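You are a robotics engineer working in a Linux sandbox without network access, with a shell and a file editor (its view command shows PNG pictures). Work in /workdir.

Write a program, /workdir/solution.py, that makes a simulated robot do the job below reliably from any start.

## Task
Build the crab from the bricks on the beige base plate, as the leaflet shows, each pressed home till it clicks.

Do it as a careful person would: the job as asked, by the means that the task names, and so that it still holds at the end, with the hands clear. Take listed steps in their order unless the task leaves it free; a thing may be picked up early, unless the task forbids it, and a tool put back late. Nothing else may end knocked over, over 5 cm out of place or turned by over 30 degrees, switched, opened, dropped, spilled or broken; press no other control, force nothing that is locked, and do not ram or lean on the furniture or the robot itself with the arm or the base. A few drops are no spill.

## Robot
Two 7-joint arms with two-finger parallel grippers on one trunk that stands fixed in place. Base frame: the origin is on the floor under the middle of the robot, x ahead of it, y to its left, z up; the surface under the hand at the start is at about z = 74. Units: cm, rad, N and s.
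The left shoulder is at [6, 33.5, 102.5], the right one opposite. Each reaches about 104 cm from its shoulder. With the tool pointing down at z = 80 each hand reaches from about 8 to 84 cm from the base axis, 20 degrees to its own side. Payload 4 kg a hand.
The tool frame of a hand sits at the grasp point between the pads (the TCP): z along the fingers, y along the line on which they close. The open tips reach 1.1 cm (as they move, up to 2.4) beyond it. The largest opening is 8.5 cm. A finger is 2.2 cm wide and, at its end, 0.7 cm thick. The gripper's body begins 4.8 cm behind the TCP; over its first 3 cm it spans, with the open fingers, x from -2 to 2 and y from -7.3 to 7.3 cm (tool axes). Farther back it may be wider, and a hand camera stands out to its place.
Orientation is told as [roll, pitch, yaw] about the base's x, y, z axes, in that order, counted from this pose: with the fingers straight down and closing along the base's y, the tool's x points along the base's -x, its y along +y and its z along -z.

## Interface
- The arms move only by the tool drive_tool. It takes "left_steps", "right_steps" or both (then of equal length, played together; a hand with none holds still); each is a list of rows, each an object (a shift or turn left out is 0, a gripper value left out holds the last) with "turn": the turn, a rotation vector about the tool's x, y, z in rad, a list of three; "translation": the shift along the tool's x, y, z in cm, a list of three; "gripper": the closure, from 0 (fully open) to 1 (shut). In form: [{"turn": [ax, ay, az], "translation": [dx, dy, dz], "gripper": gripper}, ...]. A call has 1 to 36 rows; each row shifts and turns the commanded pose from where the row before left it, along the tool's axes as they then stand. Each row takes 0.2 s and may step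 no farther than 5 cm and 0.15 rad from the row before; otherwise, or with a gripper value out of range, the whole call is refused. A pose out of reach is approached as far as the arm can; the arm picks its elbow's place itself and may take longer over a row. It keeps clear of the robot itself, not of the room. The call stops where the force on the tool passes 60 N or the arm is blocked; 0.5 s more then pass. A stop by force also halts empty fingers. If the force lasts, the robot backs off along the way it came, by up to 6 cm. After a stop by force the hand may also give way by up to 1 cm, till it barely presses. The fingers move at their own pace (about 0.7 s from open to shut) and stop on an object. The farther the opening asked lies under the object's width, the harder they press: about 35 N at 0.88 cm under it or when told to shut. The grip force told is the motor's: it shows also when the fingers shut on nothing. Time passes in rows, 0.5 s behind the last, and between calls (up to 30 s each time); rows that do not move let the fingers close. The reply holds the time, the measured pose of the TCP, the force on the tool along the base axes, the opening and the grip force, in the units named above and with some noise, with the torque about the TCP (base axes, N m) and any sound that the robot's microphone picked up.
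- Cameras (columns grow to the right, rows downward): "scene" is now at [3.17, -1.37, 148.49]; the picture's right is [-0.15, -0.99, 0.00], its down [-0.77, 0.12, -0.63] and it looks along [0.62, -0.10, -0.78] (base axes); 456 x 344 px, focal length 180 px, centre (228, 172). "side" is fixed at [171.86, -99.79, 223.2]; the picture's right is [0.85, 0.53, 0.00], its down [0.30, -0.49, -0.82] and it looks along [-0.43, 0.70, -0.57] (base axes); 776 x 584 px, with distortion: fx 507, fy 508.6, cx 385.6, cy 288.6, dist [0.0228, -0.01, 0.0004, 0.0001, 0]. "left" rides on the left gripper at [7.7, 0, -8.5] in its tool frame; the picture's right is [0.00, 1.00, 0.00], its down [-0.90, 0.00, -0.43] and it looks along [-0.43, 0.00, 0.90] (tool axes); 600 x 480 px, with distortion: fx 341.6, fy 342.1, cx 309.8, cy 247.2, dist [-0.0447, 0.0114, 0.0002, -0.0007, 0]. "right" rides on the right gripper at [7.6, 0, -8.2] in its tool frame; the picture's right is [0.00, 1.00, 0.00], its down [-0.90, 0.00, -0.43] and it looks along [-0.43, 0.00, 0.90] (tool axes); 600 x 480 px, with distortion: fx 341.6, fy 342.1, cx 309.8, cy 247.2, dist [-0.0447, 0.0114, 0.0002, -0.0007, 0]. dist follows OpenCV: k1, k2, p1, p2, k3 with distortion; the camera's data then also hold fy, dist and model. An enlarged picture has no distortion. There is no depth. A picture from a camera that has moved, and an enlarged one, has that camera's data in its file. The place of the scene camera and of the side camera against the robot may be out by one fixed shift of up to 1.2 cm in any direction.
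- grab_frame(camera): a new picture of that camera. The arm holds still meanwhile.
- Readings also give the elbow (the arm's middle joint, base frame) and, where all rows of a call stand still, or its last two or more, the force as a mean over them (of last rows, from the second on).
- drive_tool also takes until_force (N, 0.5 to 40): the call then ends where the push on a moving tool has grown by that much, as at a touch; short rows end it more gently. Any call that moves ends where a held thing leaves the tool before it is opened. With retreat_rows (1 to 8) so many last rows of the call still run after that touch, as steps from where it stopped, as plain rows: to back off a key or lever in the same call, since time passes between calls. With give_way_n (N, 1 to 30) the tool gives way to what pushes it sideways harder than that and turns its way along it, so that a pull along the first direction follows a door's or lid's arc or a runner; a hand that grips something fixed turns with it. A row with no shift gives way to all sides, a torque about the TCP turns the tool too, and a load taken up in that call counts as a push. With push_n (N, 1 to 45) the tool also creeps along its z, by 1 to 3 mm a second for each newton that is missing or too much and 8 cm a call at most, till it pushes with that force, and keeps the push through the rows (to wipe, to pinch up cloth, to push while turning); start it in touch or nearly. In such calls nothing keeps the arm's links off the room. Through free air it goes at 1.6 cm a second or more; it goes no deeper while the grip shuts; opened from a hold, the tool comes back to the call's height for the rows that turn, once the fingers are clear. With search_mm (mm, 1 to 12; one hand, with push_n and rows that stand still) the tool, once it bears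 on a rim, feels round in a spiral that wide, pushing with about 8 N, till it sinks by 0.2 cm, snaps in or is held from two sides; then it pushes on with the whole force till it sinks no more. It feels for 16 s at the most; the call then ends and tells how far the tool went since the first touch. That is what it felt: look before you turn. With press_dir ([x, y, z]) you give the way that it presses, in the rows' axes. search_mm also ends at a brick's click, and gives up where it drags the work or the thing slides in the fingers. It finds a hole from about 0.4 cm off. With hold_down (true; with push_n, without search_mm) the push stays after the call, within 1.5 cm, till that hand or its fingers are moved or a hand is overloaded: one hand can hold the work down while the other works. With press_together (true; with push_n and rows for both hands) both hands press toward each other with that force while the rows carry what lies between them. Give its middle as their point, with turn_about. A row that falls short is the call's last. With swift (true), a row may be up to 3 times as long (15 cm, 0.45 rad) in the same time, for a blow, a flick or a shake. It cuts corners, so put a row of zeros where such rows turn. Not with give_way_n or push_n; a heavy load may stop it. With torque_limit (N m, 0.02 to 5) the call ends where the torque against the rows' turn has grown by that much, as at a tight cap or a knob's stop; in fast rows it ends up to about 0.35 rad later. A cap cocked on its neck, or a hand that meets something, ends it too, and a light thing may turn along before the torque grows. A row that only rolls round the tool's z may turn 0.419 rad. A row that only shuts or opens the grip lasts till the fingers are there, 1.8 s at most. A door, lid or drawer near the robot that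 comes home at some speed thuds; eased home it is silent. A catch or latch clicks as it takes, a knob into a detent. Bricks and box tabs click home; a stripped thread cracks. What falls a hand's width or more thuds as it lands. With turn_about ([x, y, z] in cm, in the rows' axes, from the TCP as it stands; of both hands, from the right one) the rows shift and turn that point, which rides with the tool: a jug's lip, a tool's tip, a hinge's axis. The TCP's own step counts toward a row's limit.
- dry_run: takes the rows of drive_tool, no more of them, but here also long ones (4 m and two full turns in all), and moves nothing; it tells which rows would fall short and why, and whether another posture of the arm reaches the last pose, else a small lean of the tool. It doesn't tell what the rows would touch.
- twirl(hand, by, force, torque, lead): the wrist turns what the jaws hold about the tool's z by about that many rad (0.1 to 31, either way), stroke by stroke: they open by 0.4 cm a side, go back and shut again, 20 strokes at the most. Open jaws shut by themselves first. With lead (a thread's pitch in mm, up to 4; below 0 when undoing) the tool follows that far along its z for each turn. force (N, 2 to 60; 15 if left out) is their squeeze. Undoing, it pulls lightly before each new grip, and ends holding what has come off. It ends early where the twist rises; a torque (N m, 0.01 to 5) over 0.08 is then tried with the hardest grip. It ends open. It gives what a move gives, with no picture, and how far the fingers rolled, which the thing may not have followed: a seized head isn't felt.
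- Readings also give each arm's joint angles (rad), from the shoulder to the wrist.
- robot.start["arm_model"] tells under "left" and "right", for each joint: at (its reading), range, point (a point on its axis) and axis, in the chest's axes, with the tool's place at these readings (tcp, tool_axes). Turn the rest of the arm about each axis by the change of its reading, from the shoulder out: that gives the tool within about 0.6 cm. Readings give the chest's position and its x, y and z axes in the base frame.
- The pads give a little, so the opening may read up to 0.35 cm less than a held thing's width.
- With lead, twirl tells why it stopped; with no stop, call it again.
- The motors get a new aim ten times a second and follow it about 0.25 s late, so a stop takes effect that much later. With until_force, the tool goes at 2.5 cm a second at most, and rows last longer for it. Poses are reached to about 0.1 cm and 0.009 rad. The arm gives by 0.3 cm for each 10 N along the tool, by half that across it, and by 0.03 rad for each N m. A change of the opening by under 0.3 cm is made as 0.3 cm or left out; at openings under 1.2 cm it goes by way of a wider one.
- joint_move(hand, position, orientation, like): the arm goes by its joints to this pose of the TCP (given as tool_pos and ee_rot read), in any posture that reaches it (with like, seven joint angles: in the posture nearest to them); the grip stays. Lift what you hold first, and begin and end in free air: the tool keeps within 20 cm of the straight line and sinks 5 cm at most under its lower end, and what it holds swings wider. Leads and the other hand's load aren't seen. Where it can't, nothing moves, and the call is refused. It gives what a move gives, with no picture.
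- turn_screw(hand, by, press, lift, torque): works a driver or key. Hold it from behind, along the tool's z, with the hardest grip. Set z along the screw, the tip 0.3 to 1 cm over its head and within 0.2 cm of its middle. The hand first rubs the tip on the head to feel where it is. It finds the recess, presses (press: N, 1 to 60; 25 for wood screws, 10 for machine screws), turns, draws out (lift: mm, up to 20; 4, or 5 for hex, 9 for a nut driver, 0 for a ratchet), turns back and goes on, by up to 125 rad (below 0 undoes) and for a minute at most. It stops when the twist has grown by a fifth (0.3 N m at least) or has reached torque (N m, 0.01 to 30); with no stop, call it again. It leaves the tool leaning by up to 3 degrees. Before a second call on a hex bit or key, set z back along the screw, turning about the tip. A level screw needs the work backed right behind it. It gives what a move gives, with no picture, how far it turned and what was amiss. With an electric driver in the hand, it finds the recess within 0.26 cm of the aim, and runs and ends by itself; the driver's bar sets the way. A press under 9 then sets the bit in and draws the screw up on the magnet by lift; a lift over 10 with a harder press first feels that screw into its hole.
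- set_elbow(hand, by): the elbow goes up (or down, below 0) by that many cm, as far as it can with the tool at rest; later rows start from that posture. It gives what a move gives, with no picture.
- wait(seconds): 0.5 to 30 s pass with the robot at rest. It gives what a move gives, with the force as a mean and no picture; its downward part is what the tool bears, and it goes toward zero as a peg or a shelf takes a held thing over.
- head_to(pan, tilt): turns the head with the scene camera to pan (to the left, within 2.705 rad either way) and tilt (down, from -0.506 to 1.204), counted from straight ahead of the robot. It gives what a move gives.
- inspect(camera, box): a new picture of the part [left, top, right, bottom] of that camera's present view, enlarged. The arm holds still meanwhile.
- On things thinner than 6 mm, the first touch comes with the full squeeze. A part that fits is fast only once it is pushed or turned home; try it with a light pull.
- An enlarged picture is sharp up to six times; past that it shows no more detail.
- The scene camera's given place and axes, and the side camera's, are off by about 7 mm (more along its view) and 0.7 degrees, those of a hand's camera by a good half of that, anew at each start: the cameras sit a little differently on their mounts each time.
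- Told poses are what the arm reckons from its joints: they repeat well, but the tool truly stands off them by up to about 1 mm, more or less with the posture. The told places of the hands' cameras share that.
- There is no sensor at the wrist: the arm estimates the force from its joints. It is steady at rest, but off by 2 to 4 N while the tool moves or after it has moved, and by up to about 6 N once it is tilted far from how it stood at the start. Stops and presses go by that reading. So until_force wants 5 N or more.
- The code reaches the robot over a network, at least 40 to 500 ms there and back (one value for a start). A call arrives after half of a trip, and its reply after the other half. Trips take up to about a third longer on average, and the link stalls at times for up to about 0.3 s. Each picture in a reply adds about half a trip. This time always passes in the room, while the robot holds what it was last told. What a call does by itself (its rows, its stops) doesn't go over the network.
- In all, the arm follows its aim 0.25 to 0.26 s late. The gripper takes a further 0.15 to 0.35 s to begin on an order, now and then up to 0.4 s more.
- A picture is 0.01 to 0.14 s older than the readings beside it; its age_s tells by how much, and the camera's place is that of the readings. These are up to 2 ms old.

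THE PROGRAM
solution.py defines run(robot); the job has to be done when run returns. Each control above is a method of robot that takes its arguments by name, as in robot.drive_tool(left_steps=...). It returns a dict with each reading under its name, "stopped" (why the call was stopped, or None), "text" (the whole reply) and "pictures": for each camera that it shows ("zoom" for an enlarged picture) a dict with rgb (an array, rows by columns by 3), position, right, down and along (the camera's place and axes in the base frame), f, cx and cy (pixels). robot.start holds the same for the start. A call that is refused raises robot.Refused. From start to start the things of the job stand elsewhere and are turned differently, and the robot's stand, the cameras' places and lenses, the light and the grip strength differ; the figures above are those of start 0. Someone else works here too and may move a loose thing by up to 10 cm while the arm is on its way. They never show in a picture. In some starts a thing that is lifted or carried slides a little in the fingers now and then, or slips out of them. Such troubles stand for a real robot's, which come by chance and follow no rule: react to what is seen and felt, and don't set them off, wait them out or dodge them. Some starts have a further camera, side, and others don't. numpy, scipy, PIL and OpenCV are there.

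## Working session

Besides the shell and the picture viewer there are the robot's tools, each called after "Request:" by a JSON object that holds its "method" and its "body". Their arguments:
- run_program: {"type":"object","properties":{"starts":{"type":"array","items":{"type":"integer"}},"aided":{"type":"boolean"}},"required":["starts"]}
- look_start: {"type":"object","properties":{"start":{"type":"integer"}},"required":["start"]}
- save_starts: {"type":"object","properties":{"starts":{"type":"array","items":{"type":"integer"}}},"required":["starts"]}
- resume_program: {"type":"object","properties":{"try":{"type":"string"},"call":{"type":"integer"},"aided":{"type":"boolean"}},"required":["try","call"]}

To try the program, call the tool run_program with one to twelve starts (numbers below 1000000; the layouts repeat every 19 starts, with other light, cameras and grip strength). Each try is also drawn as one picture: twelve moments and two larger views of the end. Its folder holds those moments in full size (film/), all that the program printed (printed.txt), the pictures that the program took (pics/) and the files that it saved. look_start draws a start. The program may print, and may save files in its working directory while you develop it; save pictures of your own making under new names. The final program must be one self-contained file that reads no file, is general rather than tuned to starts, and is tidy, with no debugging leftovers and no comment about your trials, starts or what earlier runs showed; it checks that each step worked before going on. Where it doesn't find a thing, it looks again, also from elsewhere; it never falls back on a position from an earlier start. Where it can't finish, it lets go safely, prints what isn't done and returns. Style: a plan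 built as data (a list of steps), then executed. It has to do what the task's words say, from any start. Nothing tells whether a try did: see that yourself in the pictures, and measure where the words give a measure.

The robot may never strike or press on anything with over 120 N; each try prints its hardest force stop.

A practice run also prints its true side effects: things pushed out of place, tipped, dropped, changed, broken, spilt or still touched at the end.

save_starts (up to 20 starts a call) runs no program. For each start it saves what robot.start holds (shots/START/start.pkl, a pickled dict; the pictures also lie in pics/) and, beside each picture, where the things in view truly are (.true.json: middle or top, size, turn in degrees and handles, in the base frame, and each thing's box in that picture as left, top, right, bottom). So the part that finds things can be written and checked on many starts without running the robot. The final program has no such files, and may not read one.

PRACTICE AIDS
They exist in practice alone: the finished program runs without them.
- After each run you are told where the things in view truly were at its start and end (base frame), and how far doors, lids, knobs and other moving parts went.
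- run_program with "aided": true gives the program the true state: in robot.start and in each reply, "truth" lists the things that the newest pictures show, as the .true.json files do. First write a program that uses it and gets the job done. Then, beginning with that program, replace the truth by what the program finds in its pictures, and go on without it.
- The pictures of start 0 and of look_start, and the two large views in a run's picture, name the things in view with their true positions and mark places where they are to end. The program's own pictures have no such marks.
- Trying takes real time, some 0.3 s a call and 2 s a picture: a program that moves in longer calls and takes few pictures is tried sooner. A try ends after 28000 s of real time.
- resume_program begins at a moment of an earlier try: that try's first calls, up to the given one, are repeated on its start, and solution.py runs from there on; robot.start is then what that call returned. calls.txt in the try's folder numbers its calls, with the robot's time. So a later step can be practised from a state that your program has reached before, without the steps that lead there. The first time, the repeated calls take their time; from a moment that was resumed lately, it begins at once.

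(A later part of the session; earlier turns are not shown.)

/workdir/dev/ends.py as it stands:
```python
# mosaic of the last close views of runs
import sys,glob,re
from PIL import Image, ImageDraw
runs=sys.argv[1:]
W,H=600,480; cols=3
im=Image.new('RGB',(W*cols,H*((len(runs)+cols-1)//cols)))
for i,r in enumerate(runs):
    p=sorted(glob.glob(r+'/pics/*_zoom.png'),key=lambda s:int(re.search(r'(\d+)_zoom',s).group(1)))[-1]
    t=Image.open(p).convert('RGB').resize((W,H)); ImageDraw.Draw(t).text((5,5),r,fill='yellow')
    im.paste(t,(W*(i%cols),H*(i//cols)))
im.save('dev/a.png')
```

Request:
{"method": "run_program", "body": {"starts": [336,337,338,339,340,341,342]}}

```text
start 336: the program ran to its end; ended at 1635 s after 779 calls; force stops 0; side effects: none; picture: runs/052_start336/film.png
truly, at the start (base frame, cm): beige base plate middle [68.7, -10.2, 74.5], turned -101.0 degrees; white two-by-four brick middle [71.1, 26.0, 75.2], turned 65.0 degrees; white two-by-four brick middle [71.7, 11.1, 75.2], turned -91.0 degrees; red two-by-three sloped brick middle [53.5, -43.0, 75.2], turned -77.0 degrees; red two-by-three sloped brick middle [78.2, 13.9, 75.2], turned -82.0 degrees; red two-by-three sloped brick middle [66.6, -30.1, 75.2], turned 79.0 degrees; red two-by-three sloped brick middle [64.5, -39.9, 75.2], turned -100.0 degrees; orange two-by-four brick middle [78.1, 6.1, 75.2], turned -104.0 degrees; orange two-by-four brick middle [54.0, 6.2, 75.2], turned 111.0 degrees; orange two-by-two sloped brick middle [60.7, -27.9, 75.2], turned 76.0 degrees; orange two-by-two sloped brick middle [61.2, 6.8, 75.2], turned -96.0 degrees; red two-by-six brick middle [72.2, -31.4, 75.2], turned -94.0 degrees; red two-by-six brick middle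 [54.7, -20.9, 75.2], turned -99.0 degrees; red two-by-six brick middle [66.3, 15.9, 75.2], turned -86.0 degrees; red two-by-four brick middle [86.4, 23.5, 75.2], turned 94.0 degrees; red two-by-four sloped brick middle [63.5, 25.7, 75.2], turned 3.0 degrees
truly, at the end (base frame, cm): beige base plate middle [59.8, -10.6, 74.5], turned -99.0 degrees; white two-by-four brick middle [66.1, -11.6, 75.8], turned 81.0 degrees; white two-by-four brick middle [59.8, -10.6, 75.8], turned -99.0 degrees; red two-by-three sloped brick middle [65.3, -17.1, 75.8], turned -99.0 degrees; red two-by-three sloped brick middle [59.0, -16.1, 75.8], turned -99.0 degrees; red two-by-three sloped brick middle [67.0, -6.0, 75.8], turned 81.0 degrees; red two-by-three sloped brick middle [60.7, -5.1, 75.8], turned 81.0 degrees; orange two-by-four brick middle [54.4, -14.6, 75.8], turned -9.0 degrees; orange two-by-four brick middle [55.8, -5.1, 75.8], turned 171.0 degrees; orange two-by-two sloped brick middle [52.8, -14.4, 77.7], turned 172.0 degrees; orange two-by-two sloped brick middle [54.2, -4.9, 77.7], turned 171.0 degrees; red two-by-six brick middle [63.0, -11.1, 77.7], turned -9.0 degrees; red two-by-six brick middle [63.5, -7.9, 77.7], turned -9.0 degrees; red two-by-six brick middle [62.5, -14.2, 77.7], turned -9.0 degrees; red two-by-four brick middle [64.6, -11.3, 79.6], turned 171.0 degrees; red two-by-four sloped brick middle [64.1, -14.5, 79.7], turned -99.0 degrees
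trying again, as the red 2x3 sloped brick did not go home

start 337: the program ran to its end; ended at 1486 s after 756 calls; force stops 0; side effects: none; picture: runs/052_start337/film.png
truly, at the start (base frame, cm): beige base plate middle [70.7, -11.9, 74.5], turned -101.0 degrees; white two-by-four brick middle [71.2, 25.6, 75.2], turned 101.0 degrees; white two-by-four brick middle [71.5, 9.2, 75.2], turned -115.0 degrees; red two-by-three sloped brick middle [54.0, -41.1, 75.2], turned -71.0 degrees; red two-by-three sloped brick middle [80.0, 19.2, 75.2], turned -106.0 degrees; red two-by-three sloped brick middle [83.5, -27.7, 75.2], turned 106.0 degrees; red two-by-three sloped brick middle [61.5, -43.6, 75.2], turned -100.0 degrees; orange two-by-four brick middle [79.7, 7.2, 75.2], turned -77.0 degrees; orange two-by-four brick middle [59.2, 6.4, 75.2], turned 95.0 degrees; orange two-by-two sloped brick middle [59.0, -26.7, 75.2], turned 117.0 degrees; orange two-by-two sloped brick middle [74.2, 17.6, 75.2], turned -94.0 degrees; red two-by-six brick middle [71.0, -31.4, 75.2], turned -81.0 degrees; red two-by-six brick middle [64.5, -34.4, 75.2], turned -93.0 degrees; red two-by-six brick middle [65.0, 10.8, 75.2], turned -96.0 degrees; red two-by-four brick middle [88.8, 17.9, 75.2], turned 93.0 degrees; red two-by-four sloped brick middle [62.5, 25.5, 75.2], turned -8.0 degrees
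truly, at the end (base frame, cm): beige base plate middle [60.4, -10.5, 74.5], turned -97.0 degrees; white two-by-four brick middle [60.4, -10.5, 75.8], turned -96.0 degrees; white two-by-four brick middle [66.7, -11.3, 75.8], turned 84.0 degrees; red two-by-three sloped brick middle [67.4, -5.7, 75.8], turned 83.0 degrees; red two-by-three sloped brick middle [66.1, -16.8, 75.8], turned -96.0 degrees; red two-by-three sloped brick middle [59.8, -16.1, 75.8], turned -97.0 degrees; red two-by-three sloped brick middle [61.0, -5.0, 75.8], turned 83.0 degrees; orange two-by-four brick middle [55.1, -14.8, 75.8], turned -6.0 degrees; orange two-by-four brick middle [56.2, -5.2, 75.8], turned 173.0 degrees; orange two-by-two sloped brick middle [54.6, -5.0, 77.7], turned 173.0 degrees; orange two-by-two sloped brick middle [53.5, -14.6, 77.7], turned 174.0 degrees; red two-by-six brick middle [63.6, -10.9, 77.7], turned -7.0 degrees; red two-by-six brick middle [63.9, -7.7, 77.7], turned -7.0 degrees; red two-by-six brick middle [63.2, -14.1, 77.7], turned -6.0 degrees; red two-by-four brick middle [65.2, -11.1, 79.7], turned -7.0 degrees; red two-by-four sloped brick middle [64.8, -14.3, 79.7], turned -97.0 degrees

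start 338: the program ran to its end; ended at 1567 s after 771 calls; force stops 0; side effects: none; picture: runs/052_start338/film.png
truly, at the start (base frame, cm): beige base plate middle [73.8, -10.3, 74.5], turned -106.0 degrees; white two-by-four brick middle [72.6, 28.7, 75.2], turned 95.0 degrees; white two-by-four brick middle [72.6, 11.3, 75.2], turned -90.0 degrees; red two-by-three sloped brick middle [59.2, -42.9, 75.2], turned -88.0 degrees; red two-by-three sloped brick middle [78.9, 16.7, 75.2], turned -118.0 degrees; red two-by-three sloped brick middle [78.4, -34.9, 75.2], turned 105.0 degrees; red two-by-three sloped brick middle [75.5, -48.6, 75.2], turned -85.0 degrees; orange two-by-four brick middle [86.6, 9.5, 75.2], turned -80.0 degrees; orange two-by-four brick middle [56.4, 7.2, 75.2], turned 81.0 degrees; orange two-by-two sloped brick middle [52.8, -26.0, 75.2], turned 116.0 degrees; orange two-by-two sloped brick middle [71.8, 19.4, 75.2], turned -87.0 degrees; red two-by-six brick middle [71.1, -30.4, 75.2], turned -99.0 degrees; red two-by-six brick middle [65.0, -33.3, 75.2], turned -90.0 degrees; red two-by-six brick middle [66.5, 15.4, 75.2], turned -90.0 degrees; red two-by-four brick middle [87.6, 24.3, 75.2], turned 121.0 degrees; red two-by-four sloped brick middle [63.5, 27.6, 75.2], turned -21.0 degrees
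truly, at the end (base frame, cm): beige base plate middle [61.5, -13.1, 74.5], turned -102.0 degrees; white two-by-four brick middle [67.8, -14.4, 75.8], turned 78.0 degrees; white two-by-four brick middle [61.5, -13.1, 75.8], turned -102.0 degrees; red two-by-three sloped brick middle [60.4, -18.6, 75.8], turned -101.0 degrees; red two-by-three sloped brick middle [66.7, -19.9, 75.8], turned -102.0 degrees; red two-by-three sloped brick middle [62.6, -7.7, 75.8], turned 78.0 degrees; red two-by-three sloped brick middle [68.9, -8.9, 75.8], turned 79.0 degrees; orange two-by-four brick middle [55.8, -16.9, 75.8], turned -12.0 degrees; orange two-by-four brick middle [57.8, -7.5, 75.8], turned -12.0 degrees; orange two-by-two sloped brick middle [56.2, -7.2, 77.7], turned 169.0 degrees; orange two-by-two sloped brick middle [54.3, -16.6, 77.7], turned 168.0 degrees; red two-by-six brick middle [64.6, -13.8, 77.7], turned -12.0 degrees; red two-by-six brick middle [65.3, -10.6, 77.7], turned -12.0 degrees; red two-by-six brick middle [64.0, -16.9, 77.7], turned -12.0 degrees; red two-by-four brick middle [66.2, -14.1, 79.6], turned 168.0 degrees; red two-by-four sloped brick middle [65.6, -17.2, 79.7], turned -102.0 degrees

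start 339: the program ran to its end; ended at 1722 s after 798 calls; force stops 0; side effects: none; picture: runs/052_start339/film.png
truly, at the start (base frame, cm): beige base plate middle [70.8, -9.9, 74.5], turned -67.0 degrees; white two-by-four brick middle [71.6, 28.7, 75.2], turned 87.0 degrees; white two-by-four brick middle [71.1, 10.0, 75.2], turned -98.0 degrees; red two-by-three sloped brick middle [53.6, -44.5, 75.2], turned -67.0 degrees; red two-by-three sloped brick middle [78.5, 19.8, 75.2], turned -61.0 degrees; red two-by-three sloped brick middle [78.1, -33.2, 75.2], turned 122.0 degrees; red two-by-three sloped brick middle [61.2, -45.8, 75.2], turned -65.0 degrees; orange two-by-four brick middle [77.3, 9.2, 75.2], turned -69.0 degrees; orange two-by-four brick middle [54.1, 0.0, 75.2], turned 99.0 degrees; orange two-by-two sloped brick middle [58.9, -31.6, 75.2], turned 105.0 degrees; orange two-by-two sloped brick middle [71.0, 18.6, 75.2], turned -80.0 degrees; red two-by-six brick middle [72.3, -33.9, 75.2], turned -89.0 degrees; red two-by-six brick middle [64.4, -29.4, 75.2], turned -92.0 degrees; red two-by-six brick middle [65.4, 16.4, 75.2], turned -86.0 degrees; red two-by-four brick middle [87.5, 24.7, 75.2], turned 122.0 degrees; red two-by-four sloped brick middle [65.5, 26.4, 75.2], turned 5.0 degrees
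truly, at the end (base frame, cm): beige base plate middle [60.6, -11.7, 74.5], turned -62.0 degrees; white two-by-four brick middle [66.3, -8.7, 75.8], turned 118.0 degrees; white two-by-four brick middle [60.6, -11.7, 75.8], turned -62.0 degrees; red two-by-three sloped brick middle [63.6, -3.8, 75.8], turned 118.0 degrees; red two-by-three sloped brick middle [63.2, -16.7, 75.8], turned -62.0 degrees; red two-by-three sloped brick middle [68.9, -13.7, 75.8], turned -62.0 degrees; red two-by-three sloped brick middle [58.0, -6.8, 75.8], turned 118.0 degrees; orange two-by-four brick middle [58.6, -18.2, 75.8], turned 28.0 degrees; orange two-by-four brick middle [54.1, -9.7, 75.8], turned 28.0 degrees; orange two-by-two sloped brick middle [57.2, -19.0, 77.7], turned -152.0 degrees; orange two-by-two sloped brick middle [52.7, -10.5, 77.7], turned -152.0 degrees; red two-by-six brick middle [61.9, -7.4, 77.7], turned -152.0 degrees; red two-by-six brick middle [63.4, -10.2, 77.7], turned -152.0 degrees; red two-by-six brick middle [64.9, -13.0, 77.7], turned -152.0 degrees; red two-by-four brick middle [64.8, -9.5, 79.6], turned 28.0 degrees; red two-by-four sloped brick middle [66.3, -12.3, 79.7], turned -62.0 degrees
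trying again, as the orange 2x4 brick slipped out of the fingers
trying again, as the orange 2x2 sloped brick slipped out of the fingers
trying again, as the red 2x4 sloped brick slipped out of the fingers

start 340: the program ran to its end; ended at 1625 s after 742 calls; force stops 0; side effects: none; picture: runs/052_start340/film.png
truly, at the start (base frame, cm): beige base plate middle [67.7, -14.6, 74.5], turned -84.0 degrees; white two-by-four brick middle [71.4, 27.5, 75.2], turned 91.0 degrees; white two-by-four brick middle [69.4, 2.1, 75.2], turned -80.0 degrees; red two-by-three sloped brick middle [55.5, -47.0, 75.2], turned -118.0 degrees; red two-by-three sloped brick middle [80.0, 18.1, 75.2], turned -78.0 degrees; red two-by-three sloped brick middle [78.0, -34.1, 75.2], turned 109.0 degrees; red two-by-three sloped brick middle [63.1, -48.1, 75.2], turned -78.0 degrees; orange two-by-four brick middle [77.2, 1.2, 75.2], turned -64.0 degrees; orange two-by-four brick middle [56.0, 0.6, 75.2], turned 88.0 degrees; orange two-by-two sloped brick middle [55.1, -29.6, 75.2], turned 88.0 degrees; orange two-by-two sloped brick middle [78.6, 9.2, 75.2], turned -74.0 degrees; red two-by-six brick middle [71.3, -31.6, 75.2], turned -88.0 degrees; red two-by-six brick middle [64.6, -33.2, 75.2], turned -88.0 degrees; red two-by-six brick middle [65.6, 16.0, 75.2], turned -101.0 degrees; red two-by-four brick middle [82.4, 28.3, 75.2], turned 124.0 degrees; red two-by-four sloped brick middle [63.3, 28.8, 75.2], turned -1.0 degrees
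truly, at the end (base frame, cm): beige base plate middle [60.3, -14.8, 74.5], turned -82.0 degrees; white two-by-four brick middle [66.7, -13.9, 75.8], turned -82.0 degrees; white two-by-four brick middle [60.3, -14.8, 75.8], turned -82.0 degrees; red two-by-three sloped brick middle [65.9, -8.3, 75.8], turned 98.0 degrees; red two-by-three sloped brick middle [61.1, -20.3, 75.8], turned -82.0 degrees; red two-by-three sloped brick middle [67.4, -19.4, 75.8], turned -82.0 degrees; red two-by-three sloped brick middle [59.6, -9.2, 75.8], turned 98.0 degrees; orange two-by-four brick middle [56.2, -20.2, 75.8], turned 8.0 degrees; orange two-by-four brick middle [54.9, -10.7, 75.8], turned 8.0 degrees; orange two-by-two sloped brick middle [53.4, -10.9, 77.7], turned -172.0 degrees; orange two-by-two sloped brick middle [54.7, -20.4, 77.7], turned -172.0 degrees; red two-by-six brick middle [63.1, -11.2, 77.7], turned 8.0 degrees; red two-by-six brick middle [63.5, -14.3, 77.7], turned 8.0 degrees; red two-by-six brick middle [63.9, -17.5, 77.7], turned 8.0 degrees; red two-by-four brick middle [65.1, -14.1, 79.7], turned -172.0 degrees; red two-by-four sloped brick middle [65.5, -17.3, 79.7], turned -82.0 degrees
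trying again, as the fingers missed the red 2x3 sloped brick
trying again, as the red 2x3 sloped brick is not where it was seen

start 341: the program ran to its end; ended at 1755 s after 838 calls; force stops 0; side effects: none; picture: runs/052_start341/film.png
truly, at the start (base frame, cm): beige base plate middle [69.5, -14.0, 74.5], turned -125.0 degrees; white two-by-four brick middle [84.3, 19.2, 75.2], turned 79.0 degrees; white two-by-four brick middle [71.2, 11.3, 75.2], turned -61.0 degrees; red two-by-three sloped brick middle [67.7, -50.6, 75.2], turned -68.0 degrees; red two-by-three sloped brick middle [78.1, 20.1, 75.2], turned -114.0 degrees; red two-by-three sloped brick middle [80.9, -33.5, 75.2], turned 91.0 degrees; red two-by-three sloped brick middle [60.6, -44.9, 75.2], turned -88.0 degrees; orange two-by-four brick middle [79.4, 8.8, 75.2], turned -87.0 degrees; orange two-by-four brick middle [60.2, 10.6, 75.2], turned 78.0 degrees; orange two-by-two sloped brick middle [54.8, -30.2, 75.2], turned 97.0 degrees; orange two-by-two sloped brick middle [70.3, 18.7, 75.2], turned -83.0 degrees; red two-by-six brick middle [71.7, -33.2, 75.2], turned -88.0 degrees; red two-by-six brick middle [64.6, -34.0, 75.2], turned -101.0 degrees; red two-by-six brick middle [52.1, 12.7, 75.2], turned -93.0 degrees; red two-by-four brick middle [78.6, 28.8, 75.2], turned 96.0 degrees; red two-by-four sloped brick middle [71.7, 28.6, 75.2], turned 9.0 degrees
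truly, at the end (base frame, cm): beige base plate middle [63.5, -9.0, 74.5], turned -120.0 degrees; white two-by-four brick middle [63.5, -9.0, 75.8], turned 60.0 degrees; white two-by-four brick middle [69.0, -12.2, 75.8], turned -120.0 degrees; red two-by-three sloped brick middle [66.2, -4.2, 75.8], turned 60.0 degrees; red two-by-three sloped brick middle [60.7, -13.9, 75.8], turned -120.0 degrees; red two-by-three sloped brick middle [66.3, -17.1, 75.8], turned -120.0 degrees; red two-by-three sloped brick middle [71.8, -7.3, 75.8], turned 60.0 degrees; orange two-by-four brick middle [56.9, -10.8, 75.8], turned -30.0 degrees; orange two-by-four brick middle [61.7, -2.5, 75.8], turned 150.0 degrees; orange two-by-two sloped brick middle [60.3, -1.7, 77.7], turned 150.0 degrees; orange two-by-two sloped brick middle [55.5, -10.1, 77.7], turned 151.0 degrees; red two-by-six brick middle [67.8, -7.9, 77.7], turned -30.0 degrees; red two-by-six brick middle [66.2, -10.6, 77.7], turned -30.0 degrees; red two-by-six brick middle [64.7, -13.4, 77.7], turned -30.0 degrees; red two-by-four brick middle [67.6, -11.4, 79.7], turned 150.0 degrees; red two-by-four sloped brick middle [66.0, -14.2, 79.7], turned -120.0 degrees
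trying again, as the white 2x4 brick did not go home
trying again, as the white 2x4 brick slipped out of the fingers

start 342: the program ran to its end; ended at 1414 s after 762 calls; force stops 0; side effects: none; picture: runs/052_start342/film.png
truly, at the start (base frame, cm): beige base plate middle [73.2, -11.6, 74.5], turned -109.0 degrees; white two-by-four brick middle [71.0, 26.3, 75.2], turned 82.0 degrees; white two-by-four brick middle [72.0, 11.1, 75.2], turned -96.0 degrees; red two-by-three sloped brick middle [71.3, -50.0, 75.2], turned -76.0 degrees; red two-by-three sloped brick middle [79.3, 17.2, 75.2], turned -66.0 degrees; red two-by-three sloped brick middle [75.0, -30.1, 75.2], turned 60.0 degrees; red two-by-three sloped brick middle [60.7, -46.5, 75.2], turned -77.0 degrees; orange two-by-four brick middle [78.0, 8.6, 75.2], turned -74.0 degrees; orange two-by-four brick middle [55.0, 8.3, 75.2], turned 96.0 degrees; orange two-by-two sloped brick middle [54.8, -30.0, 75.2], turned 73.0 degrees; orange two-by-two sloped brick middle [71.1, 19.5, 75.2], turned -89.0 degrees; red two-by-six brick middle [83.6, -29.7, 75.2], turned -86.0 degrees; red two-by-six brick middle [66.8, -33.1, 75.2], turned -84.0 degrees; red two-by-six brick middle [65.4, 15.8, 75.2], turned -85.0 degrees; red two-by-four brick middle [87.2, 26.6, 75.2], turned 66.0 degrees; red two-by-four sloped brick middle [64.6, 28.3, 75.2], turned -10.0 degrees
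truly, at the end (base frame, cm): beige base plate middle [62.4, -11.0, 74.5], turned -117.0 degrees; white two-by-four brick middle [68.1, -13.9, 75.8], turned 63.0 degrees; white two-by-four brick middle [62.4, -11.0, 75.8], turned -117.0 degrees; red two-by-three sloped brick middle [65.6, -18.9, 75.8], turned -117.0 degrees; red two-by-three sloped brick middle [59.9, -16.0, 75.8], turned -117.0 degrees; red two-by-three sloped brick middle [70.6, -8.9, 75.8], turned 63.0 degrees; red two-by-three sloped brick middle [64.9, -6.0, 75.8], turned 63.0 degrees; orange two-by-four brick middle [55.9, -13.1, 75.8], turned -27.0 degrees; orange two-by-four brick middle [60.3, -4.5, 75.8], turned 153.0 degrees; orange two-by-two sloped brick middle [58.8, -3.8, 77.7], turned 153.0 degrees; orange two-by-two sloped brick middle [54.5, -12.4, 77.7], turned 153.0 degrees; red two-by-six brick middle [63.8, -15.3, 77.7], turned -27.0 degrees; red two-by-six brick middle [65.2, -12.4, 77.7], turned -27.0 degrees; red two-by-six brick middle [66.7, -9.6, 77.7], turned -27.0 degrees; red two-by-four brick middle [66.7, -13.2, 79.7], turned -27.0 degrees; red two-by-four sloped brick middle [65.2, -16.0, 79.7], turned -117.0 degrees
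```

```bash
cd /workdir && cmp solution.py dev/sol_050.py && echo same && python dev/ends.py runs/052_* && cat runs/05[012]_*/printed.txt | grep -v "^truly" | sed 's/the \(red\|white\|orange\|black\)[a-z0-9 ]* brick/the BRICK/' | sort | uniq -c; for k in slipped missed "did not go home"; do echo "$k: $(grep -l "$k" runs/05[012]_*/printed.txt | sed 's/.*start//; s/\/.*//' | tr '\n' ' ')"; done
```

```text
same
      2 trying again, as the BRICK did not go home
      3 trying again, as the BRICK is not where it was seen
     11 trying again, as the BRICK slipped out of the fingers
      4 trying again, as the fingers missed the BRICK
      1 trying again, as the fingertips missed the top of the BRICK
slipped: 324 326 327 329 333 339 341 
missed: 330 331 335 340 
did not go home: 336 341 
```

View /workdir/dev/a.png

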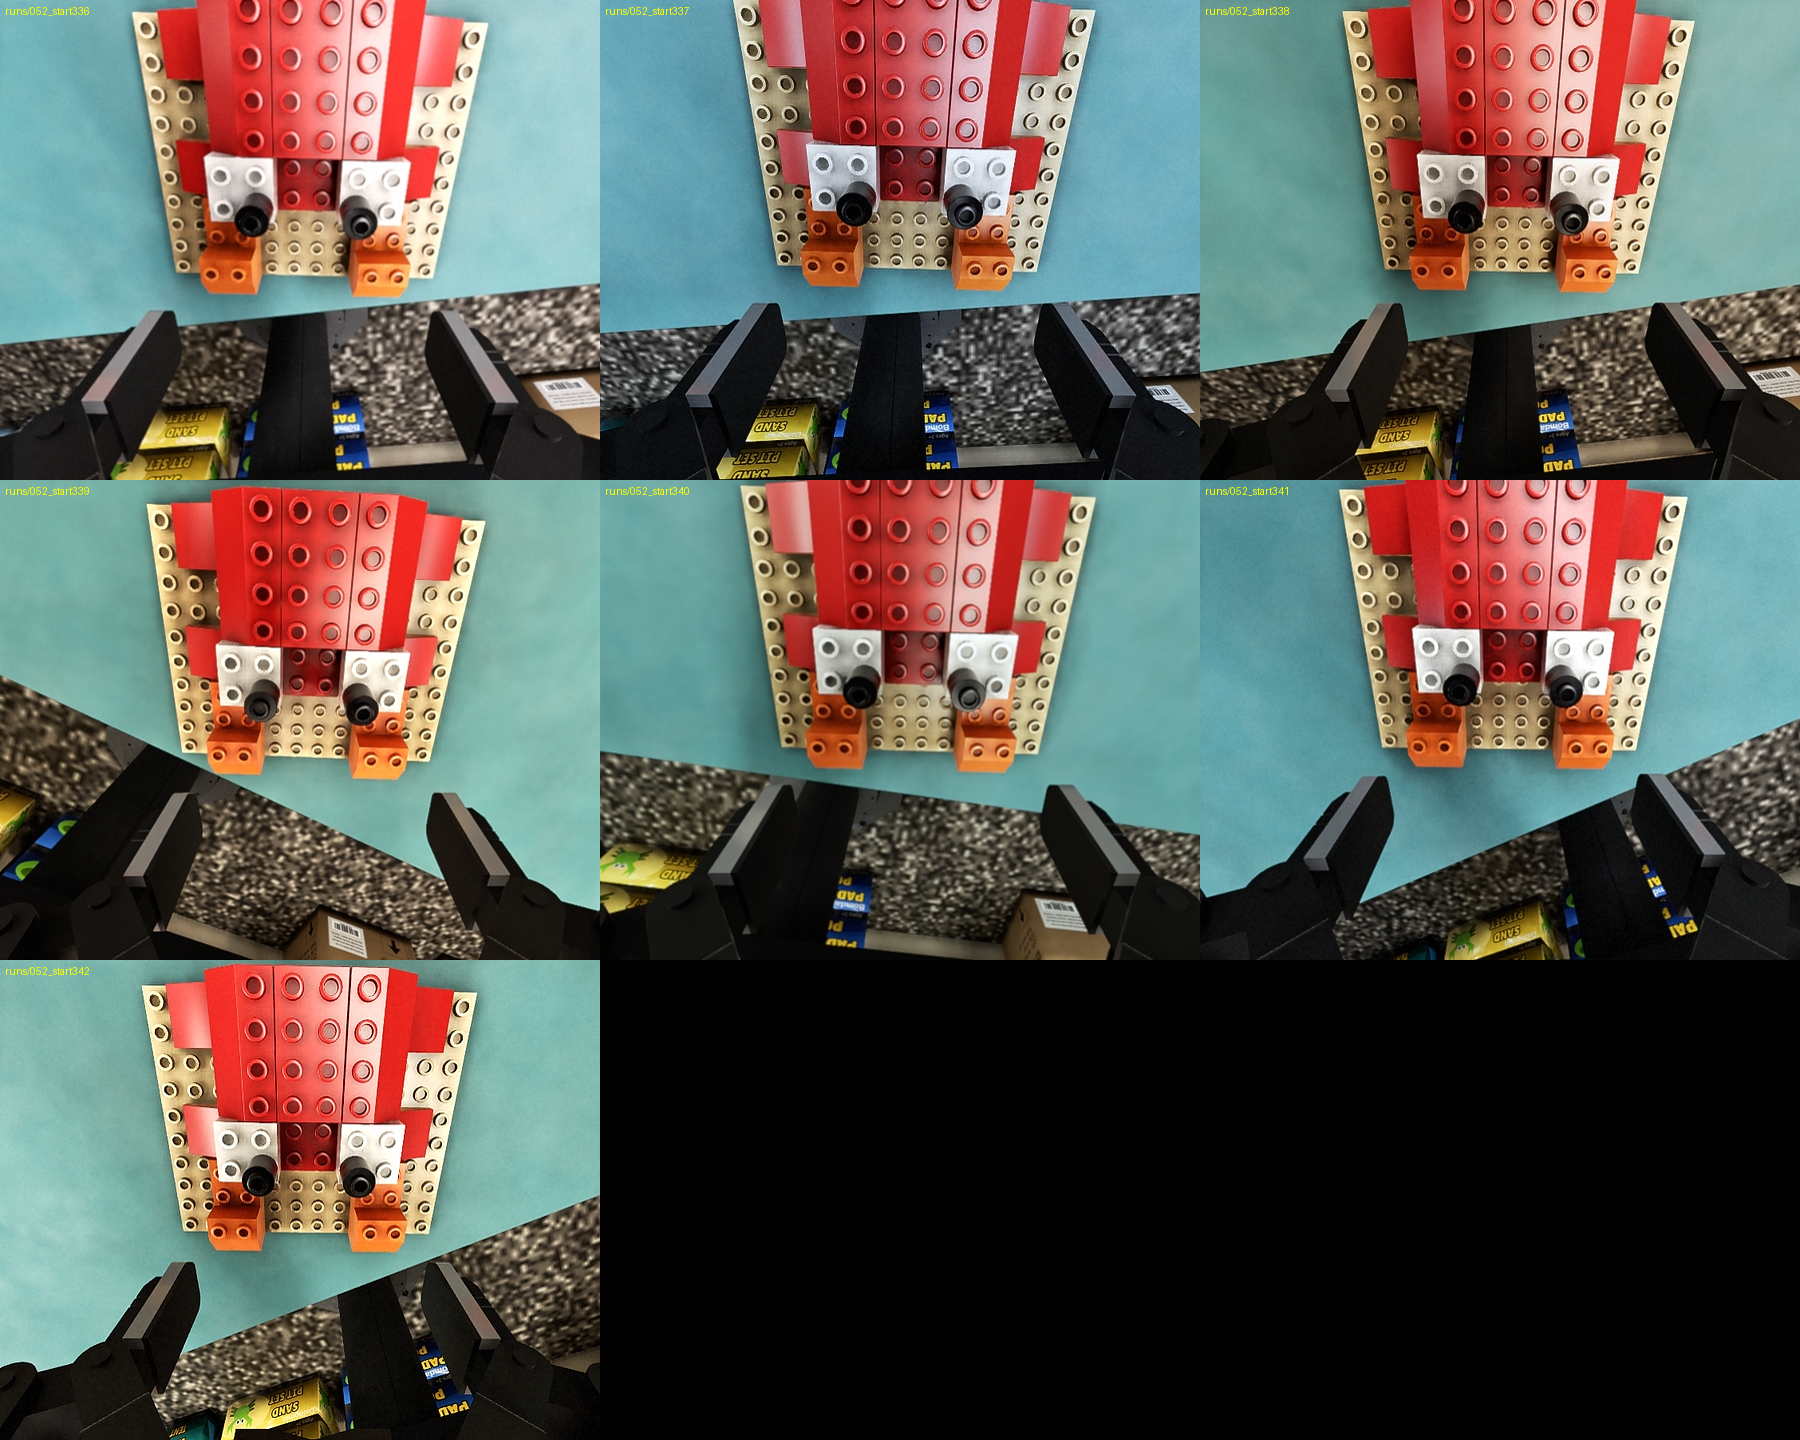

